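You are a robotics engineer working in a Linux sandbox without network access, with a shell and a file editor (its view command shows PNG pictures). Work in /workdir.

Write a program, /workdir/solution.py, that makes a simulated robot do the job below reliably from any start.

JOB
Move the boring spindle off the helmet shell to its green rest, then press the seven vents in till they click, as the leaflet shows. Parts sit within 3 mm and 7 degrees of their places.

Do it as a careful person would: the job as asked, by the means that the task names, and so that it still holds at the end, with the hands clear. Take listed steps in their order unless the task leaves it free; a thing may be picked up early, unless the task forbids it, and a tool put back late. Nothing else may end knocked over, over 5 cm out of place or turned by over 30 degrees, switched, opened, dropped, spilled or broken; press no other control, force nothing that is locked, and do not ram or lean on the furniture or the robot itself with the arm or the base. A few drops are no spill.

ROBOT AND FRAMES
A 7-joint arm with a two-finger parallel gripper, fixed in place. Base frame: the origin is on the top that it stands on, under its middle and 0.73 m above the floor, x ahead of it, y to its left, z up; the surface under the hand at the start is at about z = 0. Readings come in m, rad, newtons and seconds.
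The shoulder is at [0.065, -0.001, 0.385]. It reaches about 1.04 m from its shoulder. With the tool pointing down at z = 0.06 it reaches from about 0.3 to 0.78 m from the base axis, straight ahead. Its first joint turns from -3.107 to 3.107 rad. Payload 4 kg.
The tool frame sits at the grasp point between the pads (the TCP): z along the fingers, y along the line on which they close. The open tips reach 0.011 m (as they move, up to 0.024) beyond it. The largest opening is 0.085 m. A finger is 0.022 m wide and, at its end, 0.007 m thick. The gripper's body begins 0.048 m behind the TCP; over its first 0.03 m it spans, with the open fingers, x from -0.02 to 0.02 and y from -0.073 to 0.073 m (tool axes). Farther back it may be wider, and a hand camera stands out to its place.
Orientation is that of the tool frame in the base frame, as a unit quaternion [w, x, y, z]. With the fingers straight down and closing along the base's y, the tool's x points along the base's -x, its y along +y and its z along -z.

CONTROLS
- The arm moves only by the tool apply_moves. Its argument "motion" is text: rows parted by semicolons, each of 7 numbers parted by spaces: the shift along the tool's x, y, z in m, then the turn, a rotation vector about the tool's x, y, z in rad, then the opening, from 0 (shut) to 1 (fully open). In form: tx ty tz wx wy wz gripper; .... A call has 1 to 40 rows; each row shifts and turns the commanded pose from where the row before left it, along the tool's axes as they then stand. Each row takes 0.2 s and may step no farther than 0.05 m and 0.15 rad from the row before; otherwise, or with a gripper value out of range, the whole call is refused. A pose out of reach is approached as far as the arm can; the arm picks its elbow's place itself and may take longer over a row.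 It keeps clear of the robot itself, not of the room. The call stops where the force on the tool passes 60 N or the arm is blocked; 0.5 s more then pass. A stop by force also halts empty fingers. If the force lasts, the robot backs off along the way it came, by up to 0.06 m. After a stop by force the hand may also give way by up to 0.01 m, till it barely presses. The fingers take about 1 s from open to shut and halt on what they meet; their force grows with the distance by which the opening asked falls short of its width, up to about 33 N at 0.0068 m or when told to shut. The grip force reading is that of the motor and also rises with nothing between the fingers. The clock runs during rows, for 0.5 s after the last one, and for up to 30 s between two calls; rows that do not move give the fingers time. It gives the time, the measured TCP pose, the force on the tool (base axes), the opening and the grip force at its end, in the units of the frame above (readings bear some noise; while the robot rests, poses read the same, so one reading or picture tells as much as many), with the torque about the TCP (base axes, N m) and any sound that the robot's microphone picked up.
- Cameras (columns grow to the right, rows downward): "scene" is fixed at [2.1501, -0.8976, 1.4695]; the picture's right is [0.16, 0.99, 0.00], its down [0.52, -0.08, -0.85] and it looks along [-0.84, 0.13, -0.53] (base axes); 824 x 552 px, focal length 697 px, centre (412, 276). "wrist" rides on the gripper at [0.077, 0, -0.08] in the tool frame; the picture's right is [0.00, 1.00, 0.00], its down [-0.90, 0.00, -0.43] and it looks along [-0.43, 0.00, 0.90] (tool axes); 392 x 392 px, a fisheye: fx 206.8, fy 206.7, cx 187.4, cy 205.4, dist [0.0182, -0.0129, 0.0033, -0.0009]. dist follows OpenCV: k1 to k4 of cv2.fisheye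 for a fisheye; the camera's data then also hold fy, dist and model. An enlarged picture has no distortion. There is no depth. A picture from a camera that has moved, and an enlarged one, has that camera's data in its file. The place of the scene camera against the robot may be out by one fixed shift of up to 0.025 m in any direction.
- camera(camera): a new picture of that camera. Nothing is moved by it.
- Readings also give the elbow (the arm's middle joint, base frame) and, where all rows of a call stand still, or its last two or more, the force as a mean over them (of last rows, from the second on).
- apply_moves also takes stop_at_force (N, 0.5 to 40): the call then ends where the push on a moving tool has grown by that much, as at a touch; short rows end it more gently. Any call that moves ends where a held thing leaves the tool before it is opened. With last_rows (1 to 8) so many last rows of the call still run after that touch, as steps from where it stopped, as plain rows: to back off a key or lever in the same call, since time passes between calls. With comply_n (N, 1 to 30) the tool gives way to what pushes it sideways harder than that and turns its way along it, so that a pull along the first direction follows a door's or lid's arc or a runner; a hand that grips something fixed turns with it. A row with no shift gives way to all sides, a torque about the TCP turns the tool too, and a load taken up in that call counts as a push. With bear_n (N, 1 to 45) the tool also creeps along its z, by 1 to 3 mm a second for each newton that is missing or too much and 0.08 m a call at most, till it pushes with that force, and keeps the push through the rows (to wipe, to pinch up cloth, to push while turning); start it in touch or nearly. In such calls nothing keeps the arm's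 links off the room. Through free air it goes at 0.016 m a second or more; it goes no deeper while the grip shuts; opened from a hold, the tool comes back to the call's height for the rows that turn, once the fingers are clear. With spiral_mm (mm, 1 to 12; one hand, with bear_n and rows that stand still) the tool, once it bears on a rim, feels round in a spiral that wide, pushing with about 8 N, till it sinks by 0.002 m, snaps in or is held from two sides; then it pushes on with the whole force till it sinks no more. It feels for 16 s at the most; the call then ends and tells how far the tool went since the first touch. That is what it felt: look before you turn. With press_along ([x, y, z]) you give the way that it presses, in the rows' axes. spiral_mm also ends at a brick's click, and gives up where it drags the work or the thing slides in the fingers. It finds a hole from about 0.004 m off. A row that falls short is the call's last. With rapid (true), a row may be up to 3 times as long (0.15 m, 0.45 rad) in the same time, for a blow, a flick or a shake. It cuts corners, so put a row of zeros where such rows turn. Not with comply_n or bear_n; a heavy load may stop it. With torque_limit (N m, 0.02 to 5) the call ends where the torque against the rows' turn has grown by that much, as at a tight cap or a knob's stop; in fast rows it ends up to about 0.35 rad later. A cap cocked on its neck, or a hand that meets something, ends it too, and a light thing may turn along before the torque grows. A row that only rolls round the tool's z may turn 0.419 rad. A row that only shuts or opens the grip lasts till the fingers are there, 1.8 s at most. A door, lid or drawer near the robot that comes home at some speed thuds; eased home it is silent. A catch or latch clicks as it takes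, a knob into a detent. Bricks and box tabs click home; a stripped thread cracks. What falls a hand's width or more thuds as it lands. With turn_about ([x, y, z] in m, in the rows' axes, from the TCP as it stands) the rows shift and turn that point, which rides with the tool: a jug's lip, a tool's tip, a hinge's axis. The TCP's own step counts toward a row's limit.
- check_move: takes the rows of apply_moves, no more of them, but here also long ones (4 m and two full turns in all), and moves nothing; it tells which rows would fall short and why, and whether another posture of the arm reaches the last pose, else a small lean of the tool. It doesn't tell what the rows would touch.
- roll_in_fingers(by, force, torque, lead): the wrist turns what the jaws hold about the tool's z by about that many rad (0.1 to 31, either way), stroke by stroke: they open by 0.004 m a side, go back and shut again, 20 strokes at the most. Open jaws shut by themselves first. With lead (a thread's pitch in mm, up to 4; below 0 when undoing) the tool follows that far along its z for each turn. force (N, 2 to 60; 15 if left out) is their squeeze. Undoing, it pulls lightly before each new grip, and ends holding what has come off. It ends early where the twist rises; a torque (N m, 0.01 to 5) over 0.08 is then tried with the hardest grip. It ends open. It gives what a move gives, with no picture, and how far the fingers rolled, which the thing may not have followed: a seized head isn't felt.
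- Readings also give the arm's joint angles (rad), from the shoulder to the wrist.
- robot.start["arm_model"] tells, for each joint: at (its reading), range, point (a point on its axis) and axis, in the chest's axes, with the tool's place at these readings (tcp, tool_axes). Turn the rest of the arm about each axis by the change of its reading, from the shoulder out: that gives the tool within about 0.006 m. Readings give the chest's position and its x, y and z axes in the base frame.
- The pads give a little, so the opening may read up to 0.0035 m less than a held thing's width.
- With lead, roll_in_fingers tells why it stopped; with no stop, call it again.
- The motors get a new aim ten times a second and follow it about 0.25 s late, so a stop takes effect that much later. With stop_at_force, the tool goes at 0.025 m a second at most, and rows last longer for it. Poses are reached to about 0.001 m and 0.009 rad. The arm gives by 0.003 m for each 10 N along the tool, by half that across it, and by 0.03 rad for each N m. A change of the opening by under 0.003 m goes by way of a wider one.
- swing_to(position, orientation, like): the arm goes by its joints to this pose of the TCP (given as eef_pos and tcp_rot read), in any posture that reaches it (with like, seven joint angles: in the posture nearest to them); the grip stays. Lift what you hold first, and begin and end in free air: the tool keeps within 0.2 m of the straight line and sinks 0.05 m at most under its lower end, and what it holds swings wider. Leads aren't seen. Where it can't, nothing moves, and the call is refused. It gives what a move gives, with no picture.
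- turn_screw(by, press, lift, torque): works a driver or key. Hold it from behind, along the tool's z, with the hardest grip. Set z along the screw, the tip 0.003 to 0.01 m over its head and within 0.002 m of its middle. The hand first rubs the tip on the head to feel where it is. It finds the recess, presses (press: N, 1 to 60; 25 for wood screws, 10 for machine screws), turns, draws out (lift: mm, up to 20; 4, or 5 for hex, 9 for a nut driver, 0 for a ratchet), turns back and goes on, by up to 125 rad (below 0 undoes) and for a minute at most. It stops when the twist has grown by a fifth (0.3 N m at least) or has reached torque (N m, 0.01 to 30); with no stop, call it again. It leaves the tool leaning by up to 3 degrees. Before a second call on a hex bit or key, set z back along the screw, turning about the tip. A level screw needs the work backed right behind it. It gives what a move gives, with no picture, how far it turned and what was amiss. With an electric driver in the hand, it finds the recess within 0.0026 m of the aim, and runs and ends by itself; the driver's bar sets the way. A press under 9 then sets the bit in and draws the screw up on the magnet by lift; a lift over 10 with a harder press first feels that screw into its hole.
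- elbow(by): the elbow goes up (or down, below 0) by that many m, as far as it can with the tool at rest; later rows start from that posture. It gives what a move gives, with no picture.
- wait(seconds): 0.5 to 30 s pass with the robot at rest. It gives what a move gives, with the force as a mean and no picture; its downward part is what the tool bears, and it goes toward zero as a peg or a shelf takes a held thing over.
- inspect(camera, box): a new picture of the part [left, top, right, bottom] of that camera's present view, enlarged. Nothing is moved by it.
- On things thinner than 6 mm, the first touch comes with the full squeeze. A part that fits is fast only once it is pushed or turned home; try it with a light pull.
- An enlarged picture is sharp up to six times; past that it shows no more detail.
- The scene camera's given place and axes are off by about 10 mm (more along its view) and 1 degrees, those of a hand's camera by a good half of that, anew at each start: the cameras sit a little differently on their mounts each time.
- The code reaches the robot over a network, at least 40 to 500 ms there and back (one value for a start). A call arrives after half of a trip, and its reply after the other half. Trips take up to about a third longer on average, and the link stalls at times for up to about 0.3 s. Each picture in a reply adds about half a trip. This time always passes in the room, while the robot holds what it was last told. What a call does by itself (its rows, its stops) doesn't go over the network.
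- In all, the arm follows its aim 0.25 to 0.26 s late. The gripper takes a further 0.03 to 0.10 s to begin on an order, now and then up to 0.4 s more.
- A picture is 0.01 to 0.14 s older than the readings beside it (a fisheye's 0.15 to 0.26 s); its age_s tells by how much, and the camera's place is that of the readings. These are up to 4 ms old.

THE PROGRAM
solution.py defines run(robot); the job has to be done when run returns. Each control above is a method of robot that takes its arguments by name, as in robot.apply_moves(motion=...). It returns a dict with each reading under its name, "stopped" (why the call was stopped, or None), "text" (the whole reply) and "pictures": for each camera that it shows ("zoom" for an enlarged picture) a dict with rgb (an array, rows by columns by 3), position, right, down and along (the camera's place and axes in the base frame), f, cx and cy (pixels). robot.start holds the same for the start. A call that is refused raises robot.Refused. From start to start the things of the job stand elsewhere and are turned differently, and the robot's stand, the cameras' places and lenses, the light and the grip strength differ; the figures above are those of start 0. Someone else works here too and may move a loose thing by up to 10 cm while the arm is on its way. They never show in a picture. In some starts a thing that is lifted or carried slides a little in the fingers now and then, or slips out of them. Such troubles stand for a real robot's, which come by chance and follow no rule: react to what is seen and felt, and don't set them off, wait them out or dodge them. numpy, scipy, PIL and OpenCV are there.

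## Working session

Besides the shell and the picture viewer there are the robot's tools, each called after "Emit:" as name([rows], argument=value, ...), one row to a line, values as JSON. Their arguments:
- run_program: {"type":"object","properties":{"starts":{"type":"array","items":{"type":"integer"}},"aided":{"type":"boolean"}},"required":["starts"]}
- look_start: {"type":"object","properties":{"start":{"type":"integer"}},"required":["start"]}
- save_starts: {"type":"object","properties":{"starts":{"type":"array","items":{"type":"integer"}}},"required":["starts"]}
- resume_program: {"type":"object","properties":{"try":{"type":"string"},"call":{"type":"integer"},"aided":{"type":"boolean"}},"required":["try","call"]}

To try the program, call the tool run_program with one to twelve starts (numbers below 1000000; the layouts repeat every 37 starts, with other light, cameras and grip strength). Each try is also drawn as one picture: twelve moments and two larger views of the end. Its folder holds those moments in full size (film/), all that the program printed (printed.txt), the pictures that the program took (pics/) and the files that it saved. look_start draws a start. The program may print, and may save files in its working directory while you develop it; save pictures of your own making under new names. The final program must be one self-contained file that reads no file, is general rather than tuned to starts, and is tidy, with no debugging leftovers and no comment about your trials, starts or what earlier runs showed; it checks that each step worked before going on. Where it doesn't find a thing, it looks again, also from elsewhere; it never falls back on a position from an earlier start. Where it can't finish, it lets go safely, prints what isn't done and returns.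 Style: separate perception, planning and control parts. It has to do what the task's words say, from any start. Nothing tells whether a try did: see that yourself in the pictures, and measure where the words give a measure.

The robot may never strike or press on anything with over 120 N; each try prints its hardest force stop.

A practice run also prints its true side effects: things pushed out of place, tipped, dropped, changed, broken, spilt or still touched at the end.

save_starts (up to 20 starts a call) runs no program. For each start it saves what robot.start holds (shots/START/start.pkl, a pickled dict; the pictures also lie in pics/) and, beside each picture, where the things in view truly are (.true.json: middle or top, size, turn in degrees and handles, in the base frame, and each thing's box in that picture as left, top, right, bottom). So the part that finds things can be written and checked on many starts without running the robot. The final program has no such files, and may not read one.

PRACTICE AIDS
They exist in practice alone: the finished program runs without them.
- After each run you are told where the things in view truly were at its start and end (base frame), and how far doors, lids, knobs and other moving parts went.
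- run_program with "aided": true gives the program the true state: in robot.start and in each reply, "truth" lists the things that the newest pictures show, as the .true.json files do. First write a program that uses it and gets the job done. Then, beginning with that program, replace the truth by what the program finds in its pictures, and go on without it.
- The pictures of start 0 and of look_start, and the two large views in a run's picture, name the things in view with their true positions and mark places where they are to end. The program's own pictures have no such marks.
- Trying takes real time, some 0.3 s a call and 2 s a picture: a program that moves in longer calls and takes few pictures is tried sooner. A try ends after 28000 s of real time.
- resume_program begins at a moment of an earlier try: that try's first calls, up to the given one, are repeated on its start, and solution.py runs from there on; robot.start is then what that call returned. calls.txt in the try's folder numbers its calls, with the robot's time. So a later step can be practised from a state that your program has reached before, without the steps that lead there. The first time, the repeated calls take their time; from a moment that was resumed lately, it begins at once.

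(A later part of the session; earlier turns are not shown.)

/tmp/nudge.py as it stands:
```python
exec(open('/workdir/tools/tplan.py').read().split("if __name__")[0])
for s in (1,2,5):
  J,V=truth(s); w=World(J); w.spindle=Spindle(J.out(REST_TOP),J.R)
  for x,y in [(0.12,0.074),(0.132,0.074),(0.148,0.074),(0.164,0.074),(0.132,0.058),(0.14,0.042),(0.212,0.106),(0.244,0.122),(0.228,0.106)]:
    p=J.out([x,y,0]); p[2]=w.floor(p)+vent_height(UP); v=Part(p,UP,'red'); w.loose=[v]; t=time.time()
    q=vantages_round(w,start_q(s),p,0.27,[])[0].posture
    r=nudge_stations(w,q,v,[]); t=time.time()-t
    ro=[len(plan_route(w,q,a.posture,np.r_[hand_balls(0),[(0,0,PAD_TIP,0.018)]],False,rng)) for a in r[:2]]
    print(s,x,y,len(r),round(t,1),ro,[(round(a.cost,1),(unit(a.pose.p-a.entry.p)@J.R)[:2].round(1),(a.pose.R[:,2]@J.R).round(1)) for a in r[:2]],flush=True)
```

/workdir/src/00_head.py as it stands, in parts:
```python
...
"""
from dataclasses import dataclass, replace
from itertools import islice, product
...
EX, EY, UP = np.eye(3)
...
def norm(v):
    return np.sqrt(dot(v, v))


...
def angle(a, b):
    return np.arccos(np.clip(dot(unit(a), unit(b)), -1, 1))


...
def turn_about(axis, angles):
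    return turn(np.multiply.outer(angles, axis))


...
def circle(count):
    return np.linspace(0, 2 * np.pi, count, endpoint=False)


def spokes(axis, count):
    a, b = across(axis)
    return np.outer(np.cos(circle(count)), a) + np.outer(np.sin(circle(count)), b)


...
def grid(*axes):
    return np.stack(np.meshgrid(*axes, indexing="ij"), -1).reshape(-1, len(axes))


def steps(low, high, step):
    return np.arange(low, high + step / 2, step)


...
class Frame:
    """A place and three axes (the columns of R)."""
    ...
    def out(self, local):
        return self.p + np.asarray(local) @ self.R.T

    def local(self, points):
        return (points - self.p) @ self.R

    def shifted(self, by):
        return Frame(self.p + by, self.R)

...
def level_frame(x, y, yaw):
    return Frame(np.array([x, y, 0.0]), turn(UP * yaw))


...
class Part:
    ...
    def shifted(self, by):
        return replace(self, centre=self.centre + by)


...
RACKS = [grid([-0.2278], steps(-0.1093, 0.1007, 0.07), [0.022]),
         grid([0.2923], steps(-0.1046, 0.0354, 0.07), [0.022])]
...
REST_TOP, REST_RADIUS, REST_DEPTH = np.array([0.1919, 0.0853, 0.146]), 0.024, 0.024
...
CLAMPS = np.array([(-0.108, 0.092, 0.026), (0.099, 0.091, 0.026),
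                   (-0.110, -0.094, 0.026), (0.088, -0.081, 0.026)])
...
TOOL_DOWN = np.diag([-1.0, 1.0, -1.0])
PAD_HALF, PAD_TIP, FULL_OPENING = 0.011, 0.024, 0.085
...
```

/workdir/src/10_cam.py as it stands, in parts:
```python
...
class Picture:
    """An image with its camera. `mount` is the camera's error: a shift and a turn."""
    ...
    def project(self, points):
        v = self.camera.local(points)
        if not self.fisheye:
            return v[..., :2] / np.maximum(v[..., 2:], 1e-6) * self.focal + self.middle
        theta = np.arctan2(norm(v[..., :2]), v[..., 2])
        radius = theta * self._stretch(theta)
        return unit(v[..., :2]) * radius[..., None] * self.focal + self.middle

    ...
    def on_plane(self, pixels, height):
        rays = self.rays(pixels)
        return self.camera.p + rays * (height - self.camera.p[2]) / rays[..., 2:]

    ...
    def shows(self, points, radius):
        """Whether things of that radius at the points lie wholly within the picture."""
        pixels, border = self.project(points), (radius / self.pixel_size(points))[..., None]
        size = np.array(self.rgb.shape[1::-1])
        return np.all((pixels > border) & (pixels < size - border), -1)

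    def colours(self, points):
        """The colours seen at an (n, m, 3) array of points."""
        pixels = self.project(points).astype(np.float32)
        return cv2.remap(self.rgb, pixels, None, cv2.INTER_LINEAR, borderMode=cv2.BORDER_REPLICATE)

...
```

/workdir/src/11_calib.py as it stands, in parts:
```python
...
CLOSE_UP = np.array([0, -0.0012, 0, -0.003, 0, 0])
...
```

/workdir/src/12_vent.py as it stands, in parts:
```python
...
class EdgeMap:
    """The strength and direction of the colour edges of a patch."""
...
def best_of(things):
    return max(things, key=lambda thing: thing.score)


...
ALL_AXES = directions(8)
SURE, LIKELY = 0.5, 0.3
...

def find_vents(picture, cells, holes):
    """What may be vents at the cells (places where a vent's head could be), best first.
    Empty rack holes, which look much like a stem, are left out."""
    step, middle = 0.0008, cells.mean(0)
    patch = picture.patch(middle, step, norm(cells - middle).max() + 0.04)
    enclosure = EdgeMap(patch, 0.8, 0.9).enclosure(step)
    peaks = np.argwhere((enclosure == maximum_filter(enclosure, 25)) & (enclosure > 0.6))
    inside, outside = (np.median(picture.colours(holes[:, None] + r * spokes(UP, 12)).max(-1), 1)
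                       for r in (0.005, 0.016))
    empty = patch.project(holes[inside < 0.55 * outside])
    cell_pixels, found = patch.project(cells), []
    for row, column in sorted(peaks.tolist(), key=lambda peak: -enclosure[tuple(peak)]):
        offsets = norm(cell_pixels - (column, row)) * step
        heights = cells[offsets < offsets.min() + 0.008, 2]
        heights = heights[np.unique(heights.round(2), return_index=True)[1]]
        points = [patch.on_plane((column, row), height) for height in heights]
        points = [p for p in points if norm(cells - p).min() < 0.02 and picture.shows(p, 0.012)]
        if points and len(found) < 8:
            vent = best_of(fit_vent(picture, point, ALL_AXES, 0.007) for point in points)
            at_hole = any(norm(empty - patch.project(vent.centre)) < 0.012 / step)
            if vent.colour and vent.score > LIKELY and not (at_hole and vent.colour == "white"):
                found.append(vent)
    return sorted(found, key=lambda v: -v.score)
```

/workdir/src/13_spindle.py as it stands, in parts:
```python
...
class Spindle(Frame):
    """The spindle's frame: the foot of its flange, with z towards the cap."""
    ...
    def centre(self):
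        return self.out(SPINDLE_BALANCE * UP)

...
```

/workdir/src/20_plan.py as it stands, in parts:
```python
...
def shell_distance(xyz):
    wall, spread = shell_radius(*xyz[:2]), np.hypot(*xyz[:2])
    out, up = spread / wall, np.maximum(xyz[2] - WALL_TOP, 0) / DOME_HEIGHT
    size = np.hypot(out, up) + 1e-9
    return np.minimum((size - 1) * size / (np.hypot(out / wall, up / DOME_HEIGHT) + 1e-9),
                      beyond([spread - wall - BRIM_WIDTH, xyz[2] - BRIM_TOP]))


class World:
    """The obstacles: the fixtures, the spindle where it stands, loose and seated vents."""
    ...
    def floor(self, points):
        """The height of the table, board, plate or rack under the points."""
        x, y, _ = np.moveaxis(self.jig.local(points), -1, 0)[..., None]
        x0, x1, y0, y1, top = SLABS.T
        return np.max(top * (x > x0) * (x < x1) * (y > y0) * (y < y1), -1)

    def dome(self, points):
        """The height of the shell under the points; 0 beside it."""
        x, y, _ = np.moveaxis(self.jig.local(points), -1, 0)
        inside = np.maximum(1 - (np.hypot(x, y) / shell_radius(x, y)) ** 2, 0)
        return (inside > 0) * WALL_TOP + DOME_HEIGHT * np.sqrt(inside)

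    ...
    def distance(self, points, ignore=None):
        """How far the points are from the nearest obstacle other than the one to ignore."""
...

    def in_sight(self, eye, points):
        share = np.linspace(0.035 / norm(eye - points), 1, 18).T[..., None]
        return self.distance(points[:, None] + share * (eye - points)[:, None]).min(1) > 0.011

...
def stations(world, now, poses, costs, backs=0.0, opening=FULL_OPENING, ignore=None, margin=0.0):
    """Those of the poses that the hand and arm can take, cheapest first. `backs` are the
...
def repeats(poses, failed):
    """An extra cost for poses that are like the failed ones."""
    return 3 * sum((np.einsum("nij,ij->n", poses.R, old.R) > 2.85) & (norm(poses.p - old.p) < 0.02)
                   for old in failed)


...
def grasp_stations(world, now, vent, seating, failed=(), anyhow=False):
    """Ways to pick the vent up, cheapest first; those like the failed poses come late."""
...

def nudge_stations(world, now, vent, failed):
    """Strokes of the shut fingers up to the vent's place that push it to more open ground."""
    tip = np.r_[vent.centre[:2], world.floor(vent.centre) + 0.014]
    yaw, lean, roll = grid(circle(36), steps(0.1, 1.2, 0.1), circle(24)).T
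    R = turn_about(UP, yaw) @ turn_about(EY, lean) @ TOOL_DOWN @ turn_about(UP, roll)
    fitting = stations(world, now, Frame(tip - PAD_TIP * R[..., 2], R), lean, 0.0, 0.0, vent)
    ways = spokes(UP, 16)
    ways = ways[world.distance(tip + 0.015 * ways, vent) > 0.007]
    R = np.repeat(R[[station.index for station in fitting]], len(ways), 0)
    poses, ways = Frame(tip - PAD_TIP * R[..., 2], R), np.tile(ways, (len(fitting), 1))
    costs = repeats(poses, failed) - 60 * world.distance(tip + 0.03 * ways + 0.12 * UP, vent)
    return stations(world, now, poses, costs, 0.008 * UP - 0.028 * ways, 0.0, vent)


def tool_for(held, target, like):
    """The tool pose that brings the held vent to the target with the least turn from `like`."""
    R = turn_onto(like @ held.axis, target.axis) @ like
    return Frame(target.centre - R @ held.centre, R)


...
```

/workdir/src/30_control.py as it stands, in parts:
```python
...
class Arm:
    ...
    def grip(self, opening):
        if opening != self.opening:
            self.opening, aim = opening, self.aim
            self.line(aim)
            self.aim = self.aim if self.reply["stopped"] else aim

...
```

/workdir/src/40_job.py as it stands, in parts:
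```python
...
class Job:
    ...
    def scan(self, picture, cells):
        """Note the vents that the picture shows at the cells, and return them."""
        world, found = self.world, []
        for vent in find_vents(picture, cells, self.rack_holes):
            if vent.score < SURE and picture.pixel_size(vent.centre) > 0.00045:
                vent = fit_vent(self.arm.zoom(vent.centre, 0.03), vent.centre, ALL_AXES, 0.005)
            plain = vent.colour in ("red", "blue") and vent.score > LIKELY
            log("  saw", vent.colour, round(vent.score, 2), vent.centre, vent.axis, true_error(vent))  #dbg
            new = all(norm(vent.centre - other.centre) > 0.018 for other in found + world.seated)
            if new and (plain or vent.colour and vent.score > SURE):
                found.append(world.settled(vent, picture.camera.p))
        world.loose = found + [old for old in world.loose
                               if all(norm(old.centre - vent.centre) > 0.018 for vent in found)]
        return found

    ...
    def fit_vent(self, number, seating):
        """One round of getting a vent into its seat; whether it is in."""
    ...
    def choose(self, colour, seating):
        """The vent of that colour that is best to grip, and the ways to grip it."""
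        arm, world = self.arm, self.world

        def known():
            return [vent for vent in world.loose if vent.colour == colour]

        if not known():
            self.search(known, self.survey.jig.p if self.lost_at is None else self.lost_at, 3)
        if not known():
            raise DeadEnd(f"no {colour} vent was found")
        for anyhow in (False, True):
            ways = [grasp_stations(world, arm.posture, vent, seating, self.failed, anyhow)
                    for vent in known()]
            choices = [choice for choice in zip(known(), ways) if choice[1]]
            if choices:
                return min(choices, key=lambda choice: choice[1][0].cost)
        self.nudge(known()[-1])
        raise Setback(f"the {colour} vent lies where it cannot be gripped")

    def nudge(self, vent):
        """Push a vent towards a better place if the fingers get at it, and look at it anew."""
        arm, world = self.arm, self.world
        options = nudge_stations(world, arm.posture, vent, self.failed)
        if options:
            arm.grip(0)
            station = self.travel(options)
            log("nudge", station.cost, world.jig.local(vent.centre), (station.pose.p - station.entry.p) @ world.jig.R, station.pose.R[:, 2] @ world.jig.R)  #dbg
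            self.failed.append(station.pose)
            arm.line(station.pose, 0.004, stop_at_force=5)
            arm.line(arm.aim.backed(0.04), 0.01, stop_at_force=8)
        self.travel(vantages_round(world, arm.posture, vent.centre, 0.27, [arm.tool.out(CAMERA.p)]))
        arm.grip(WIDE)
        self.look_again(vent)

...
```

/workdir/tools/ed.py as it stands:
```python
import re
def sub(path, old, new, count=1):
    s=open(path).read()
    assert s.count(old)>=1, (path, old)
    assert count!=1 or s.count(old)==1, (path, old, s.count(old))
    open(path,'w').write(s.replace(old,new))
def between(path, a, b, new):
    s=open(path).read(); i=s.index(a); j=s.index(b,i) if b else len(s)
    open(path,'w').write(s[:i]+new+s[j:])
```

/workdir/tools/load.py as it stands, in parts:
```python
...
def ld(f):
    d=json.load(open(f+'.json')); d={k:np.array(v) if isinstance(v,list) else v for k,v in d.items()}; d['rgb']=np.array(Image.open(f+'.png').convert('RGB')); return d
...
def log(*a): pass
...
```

View /workdir/view/a.png

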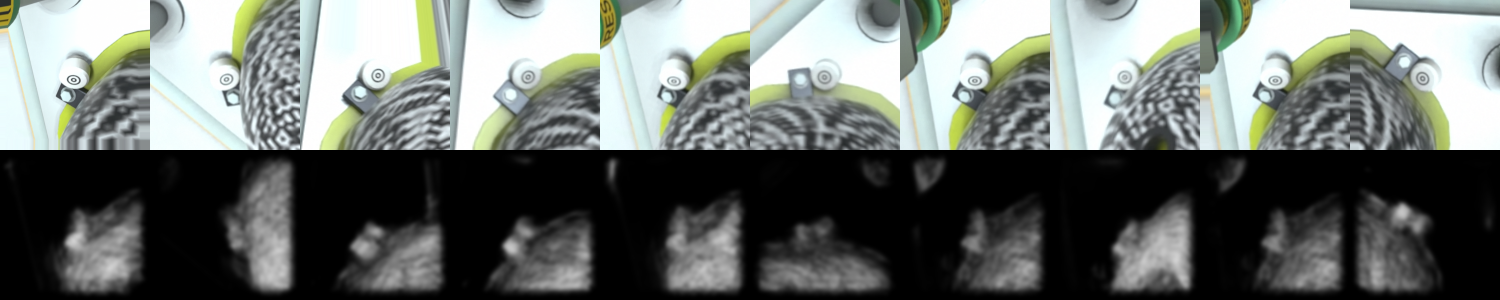

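```bash
cd /workdir; python - <<'EOF'
exec(open('tools/ed.py').read())
between('src/12_vent.py','def find_vents(picture, cells, holes):','','''def enclosed_spots(picture, cells):
    """Spots of the picture that edges surround, best first: each as the points on its line of
    sight at the heights of the cells there."""
    step, middle = 0.0008, cells.mean(0)
    patch = picture.patch(middle, step, norm(cells - middle).max() + 0.04)
    enclosure = EdgeMap(patch, 0.8, 0.9).enclosure(step)
    peaks = np.argwhere((enclosure == maximum_filter(enclosure, 25)) & (enclosure > 0.6))
    cell_pixels = patch.project(cells)
    for row, column in sorted(peaks.tolist(), key=lambda peak: -enclosure[tuple(peak)]):
        offsets = norm(cell_pixels - (column, row)) * step
        heights = cells[offsets < offsets.min() + 0.008, 2]
        heights = heights[np.unique(heights.round(2), return_index=True)[1]]
        points = [patch.on_plane((column, row), height) for height in heights]
        points = [p for p in points if norm(cells - p).min() < 0.02 and picture.shows(p, 0.012)]
        if points:
            yield points


def find_vents(picture, cells, crowded, holes, bolts):
    """What may be vents at the cells (places where a vent's head could be), best first. Crowded
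    cells are all tried. Empty rack holes and bolts, which look much like a vent, are left out."""
    inside, outside = (np.median(picture.colours(holes[:, None] + r * spokes(UP, 12)).max(-1), 1)
                       for r in (0.005, 0.016))
    eye, decoys = picture.camera.p, np.r_[holes[inside < 0.55 * outside], bolts]

    def plausible(vent):
        decoy = angle(decoys - eye, vent.centre - eye).min() * norm(vent.centre - eye) < 0.012
        return vent.colour and vent.score > LIKELY and not (decoy and vent.colour == "white")

    fits = (best_of(fit_vent(picture, point, ALL_AXES, 0.007) for point in points)
            for points in enclosed_spots(picture, cells))
    found = list(islice(filter(plausible, fits), 8))
    while len(crowded):
        found += filter(plausible, [fit_vent(picture, crowded[0], ALL_AXES, 0.022)])
        crowded = crowded[norm(crowded - crowded[0]) > 0.025]
    return sorted(found, key=lambda v: -v.score)


''')
sub('src/20_plan.py','''    def in_sight(self, eye, points):''','''    def beside_shell(self, points):
        return (shell_distance(self.jig.local(points).T) < 0.018) & (self.dome(points) == 0)

    def in_sight(self, eye, points):''')
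sub('src/40_job.py','''        world, found = self.world, []
        for vent in find_vents(picture, cells, self.rack_holes):''','''        world, found = self.world, []
        crowded, bolts = cells[world.beside_shell(cells)], world.jig.out(CLAMPS)
        for vent in find_vents(picture, cells, crowded, self.rack_holes, bolts):''')
between('src/20_plan.py','def nudge_stations(','def tool_for(held','''def nudge_stations(world, now, vent, seating, failed):
    """Strokes of the shut fingers up to the vent's place that push it towards a good grip."""
    def prospect(way):
        grips = grasp_stations(without, now, vent.shifted(0.035 * way), seating, anyhow=True)
        return 0.2 * min([40] + [grip.cost for grip in grips])

    without = copy(world)
    without.loose = [other for other in world.loose if other is not vent]
    tip, ways = np.r_[vent.centre[:2], world.floor(vent.centre) + 0.014], spokes(UP, 12)
    ways = ways[without.distance(tip + 0.015 * ways) > 0.007]
    yaw, lean, roll = grid(circle(36), steps(0.1, 1.2, 0.1), circle(24)).T
    R = turn_about(UP, yaw) @ turn_about(EY, lean) @ TOOL_DOWN @ turn_about(UP, roll)
    fitting = stations(without, now, Frame(tip - PAD_TIP * R[..., 2], R), lean, opening=0.0)
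    R = np.repeat(R[[station.index for station in fitting]], len(ways), 0)
    poses = Frame(tip - PAD_TIP * R[..., 2], R)
    costs = np.tile([prospect(way) for way in ways], len(fitting)) + repeats(poses, failed)
    backs = 0.008 * UP - 0.028 * np.tile(ways, (len(fitting), 1))
    return stations(without, now, poses, costs, backs, 0.0)


''')
sub('src/00_head.py','from dataclasses import','from copy import copy\nfrom dataclasses import')
sub('src/40_job.py','self.nudge(known()[-1])','self.nudge(known()[-1], seating)')
sub('src/40_job.py','def nudge(self, vent):','def nudge(self, vent, seating):')
sub('src/40_job.py','nudge_stations(world, arm.posture, vent, self.failed)','nudge_stations(world, arm.posture, vent, seating, self.failed)')
EOF
cat > /tmp/see3.py <<'EOF'
exec(open('/workdir/tools/load.py').read())
import re
d='runs/027_start87'; P=np.array([0.531,0.3585,0.037])
l=[l for l in open(d+'/log.txt') if l.startswith('calibrated')][0]
mount=np.array(re.findall(r'\[([^\]]*)\]',l)[1].split(),float)+CLOSE_UP
J=level_frame(0.4133,0.2769,0); w=World(J); w.spindle=Spindle(J.out(REST_TOP),J.R)
cells=w.cells(steps(-0.58, 0.58, 0.02), steps(-0.34, 0.36, 0.02)); print(w.beside_shell(cells).sum())
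for n in (147,169,208,211,232,241,252,273,296,304,342):
    pic=Picture(ld(f'{d}/pics/{n}_zoom'),mount); eye=pic.camera.p
    c=cells[pic.shows(cells,0.016)]; c=c[w.in_sight(eye,c)&(angle(eye-c,UP)<0.7)]
    for cr in (c[:0],c[w.beside_shell(c)]):
        t=time.process_time(); f=find_vents(pic,c,cr,J.out(np.concatenate(RACKS)),J.out(CLAMPS))
        print(n,len(cr),round(time.process_time()-t,1),[(x.colour,round(x.score,2),'TRUE' if norm(x.centre-P)<0.008 else J.local(x.centre).round(2).tolist()) for x in f if x.colour=='white' or w.beside_shell(x.centre[None])[0]])
EOF
OMP_NUM_THREADS=1 python /tmp/see3.py | sed 's/np.float64//g'
sed -i 's/nudge_stations(w,q,v,\[\])/nudge_stations(w,q,v,np.zeros(13),[])/; s/for s in (1,2,5)/for s in (1,12)/; s/(0.12,0.074),//' /tmp/nudge.py;  time OMP_NUM_THREADS=1 timeout 450 python /tmp/nudge.py | sed 's/np.float64//g; s/array//g'
```

```text
53
147 0 0.7 []
147 3 2.0 [('white', (0.63), 'TRUE'), ('white', (0.58), 'TRUE')]
169 0 2.3 []
169 3 5.0 []
208 0 9.4 [('white', (0.6), 'TRUE')]
208 13 11.3 [('white', (0.61), 'TRUE'), ('white', (0.6), 'TRUE')]
211 0 6.9 [('white', (0.32), [0.18, 0.09, 0.04])]
211 7 9.3 [('white', (0.59), 'TRUE'), ('white', (0.32), [0.18, 0.09, 0.04])]
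232 0 0.8 []
232 7 3.6 [('white', (0.46), 'TRUE'), ('white', (0.34), [0.12, 0.08, 0.05])]
241 0 2.0 [('white', (0.48), 'TRUE')]
241 7 4.4 [('white', (0.48), 'TRUE'), ('white', (0.48), 'TRUE')]
252 0 2.0 []
252 12 4.3 []
273 0 1.2 []
273 10 3.6 [('white', (0.49), 'TRUE')]
296 0 33.1 [('white', (0.43), [-0.21, -0.12, 0.03])]
296 10 35.1 [('white', (0.46), 'TRUE'), ('white', (0.43), [-0.21, -0.12, 0.03])]
304 0 1.0 []
304 16 4.9 [('white', (0.49), 'TRUE')]
342 0 3.8 [('white', (0.57), 'TRUE')]
342 3 5.1 [('white', (0.57), 'TRUE'), ('white', (0.56), 'TRUE')]
1 0.132 0.074 40 28.7 [4, 4] [((7.8), ([-0.2,  0.9]), ([ 0.2, -0.7, -0.7])), ((8.1), ([-0.7,  0.7]), ([ 0.3, -0.7, -0.7]))]
1 0.148 0.074 40 30.3 [3, 3] [((2.1), ([ 0.2, -0.9]), ([ 0.3, -0.6, -0.8])), ((2.4), ([ 0.2, -0.9]), ([ 0.4, -0.6, -0.7]))]
1 0.164 0.074 40 19.2 [4, 4] [((1.6), ([ 0.7, -0.7]), ([ 0.4, -0.6, -0.7])), ((1.7), ([ 0.2, -0.9]), ([ 0.4, -0.6, -0.7]))]
1 0.132 0.058 6 29.0 [5, 4] [((8.0), ([-0.2,  0.9]), ([-0.4,  0.6, -0.7])), ((8.4), ([-0.2,  0.9]), ([-0.6,  0.6, -0.5]))]
1 0.14 0.042 40 38.5 [3, 4] [((9.2), ([-0.2,  0.9]), ([-0.5,  0.5, -0.7])), ((9.2), ([-0.2,  0.9]), ([-0.5,  0.5, -0.8]))]
1 0.212 0.106 40 14.2 [4, 3] [((2.1), ([ 0.7, -0.7]), ([ 0.6, -0.6, -0.6])), ((2.1), ([ 0.7, -0.7]), ([ 0.6, -0.6, -0.6]))]
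1 0.244 0.122 40 8.9 [5, 4] [((1.8), ([-0.2,  0.9]), ([-0.3,  0.7, -0.6])), ((1.8), ([0.2, 0.9]), ([-0.3,  0.7, -0.6]))]
1 0.228 0.106 40 19.2 [4, 4] [((1.5), ([-0.2,  0.9]), ([-0.3,  0.7, -0.6])), ((1.5), ([0.2, 0.9]), ([-0.3,  0.7, -0.6]))]
12 0.132 0.074 35 43.7 [4, 4] [((8.0), ([-0.5,  0.8]), ([ 0.2, -0.7, -0.7])), ((8.4), ([-0.8,  0.5]), ([ 0.2, -0.7, -0.7]))]
12 0.148 0.074 40 31.7 [3, 5] [((2.5), ([ 0.5, -0.8]), ([ 0.2, -0.6, -0.8])), ((2.6), ([0., 1.]), ([-0.3,  0.7, -0.6]))]
12 0.164 0.074 40 14.5 [4, 5] [((2.1), ([0., 1.]), ([-0.4,  0.7, -0.6])), ((2.2), ([0., 1.]), ([-0.3,  0.7, -0.6]))]
12 0.132 0.058 7 20.2 [3, 3] [((10.1), ([-0.5,  0.8]), ([-0.5,  0.5, -0.7])), ((10.1), ([-0.8,  0.5]), ([-0.5,  0.5, -0.7]))]
12 0.14 0.042 40 26.3 [3, 3] [((9.2), ([-0.5,  0.8]), ([-0.5,  0.5, -0.7])), ((9.2), ([-0.8,  0.5]), ([-0.5,  0.5, -0.7]))]
12 0.212 0.106 40 11.0 [3, 5] [((3.0), ([-1.,  0.]), ([ 0.6, -0.5, -0.5])), ((3.1), ([-1.,  0.]), ([ 0.6, -0.5, -0.5]))]
12 0.244 0.122 16 8.1 [5, 3] [((2.6), ([0., 1.]), ([-0.3,  0.7, -0.6])), ((2.6), ([0., 1.]), ([-0.3,  0.7, -0.6]))]
12 0.228 0.106 40 20.6 [2, 2] [((2.2), ([0., 1.]), ([-0.3,  0.7, -0.6])), ((2.3), ([-0.5,  0.8]), ([-0.3,  0.7, -0.6]))]
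real	6m8.615s
user	5m16.603s
sys	0m45.660s
```

```bash
cd /workdir; ls; wc -l src/*; python tools/lint.py | tail -20; cat /tmp/probe.py
```

```text
exp
final_022.py
pics
runs
shots
solution.py
src
src_bak_015
src_bak_017
src_bak_018
src_bak_020
src_bak_021
src_bak_024
start0
tools
view
   229 src/00_head.py
   141 src/10_cam.py
   105 src/11_calib.py
   235 src/12_vent.py
   177 src/13_spindle.py
   709 src/20_plan.py
   143 src/30_control.py
   601 src/40_job.py
  2340 total
unused run 2306
2317 lines; over 100: 0 over 110: 0
few blanks at 18 # ======================================
no docstring: []

plain_fit = Job.fit_vent
PLANTED = []
def planted_fit(self, number, seating):
    places = {0: (0.148, 0.072), 1: (0.135, 0.066), 2: (0.228, 0.108), 3: (0.158, 0.07)}
    if number in places and number not in PLANTED:
        arm, world = self.arm, self.world
        if not self.held:
            self.pick(*self.choose(self.survey.seat(number).colour, seating), seating)
        yaw, lean, roll = grid(circle(36), steps(0.1, 1.2, 0.1), circle(24)).T
        R = turn_about(UP, yaw) @ turn_about(EY, lean) @ TOOL_DOWN @ turn_about(UP, roll)
        for z in (0.04, 0.046, 0.055, 0.065):
            at = world.jig.out([*places[number], z])
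            opts = stations(world, arm.posture, Frame(at - R @ self.held.centre, R), lean, -0.05 * R[..., 2], RELEASED)
            if opts: break
        station = self.travel(opts)
        arm.line(station.pose, 0.005, stop_at_force=5)
        arm.grip(RELEASED); self.held = None; self.lost_at = at * [1, 1, 0]
        arm.line(station.entry, 0.01); arm.grip(WIDE)
        log("SETBACK planted", z, station.pose.R[:, 2] @ world.jig.R)
        PLANTED.append(number)
        colour = self.survey.seat(number).colour
        world.loose = [v for v in world.loose if v.colour != colour] if number in (0, 2) else world.loose
        return False
    return plain_fit(self, number, seating)
Job.fit_vent = planted_fit
```

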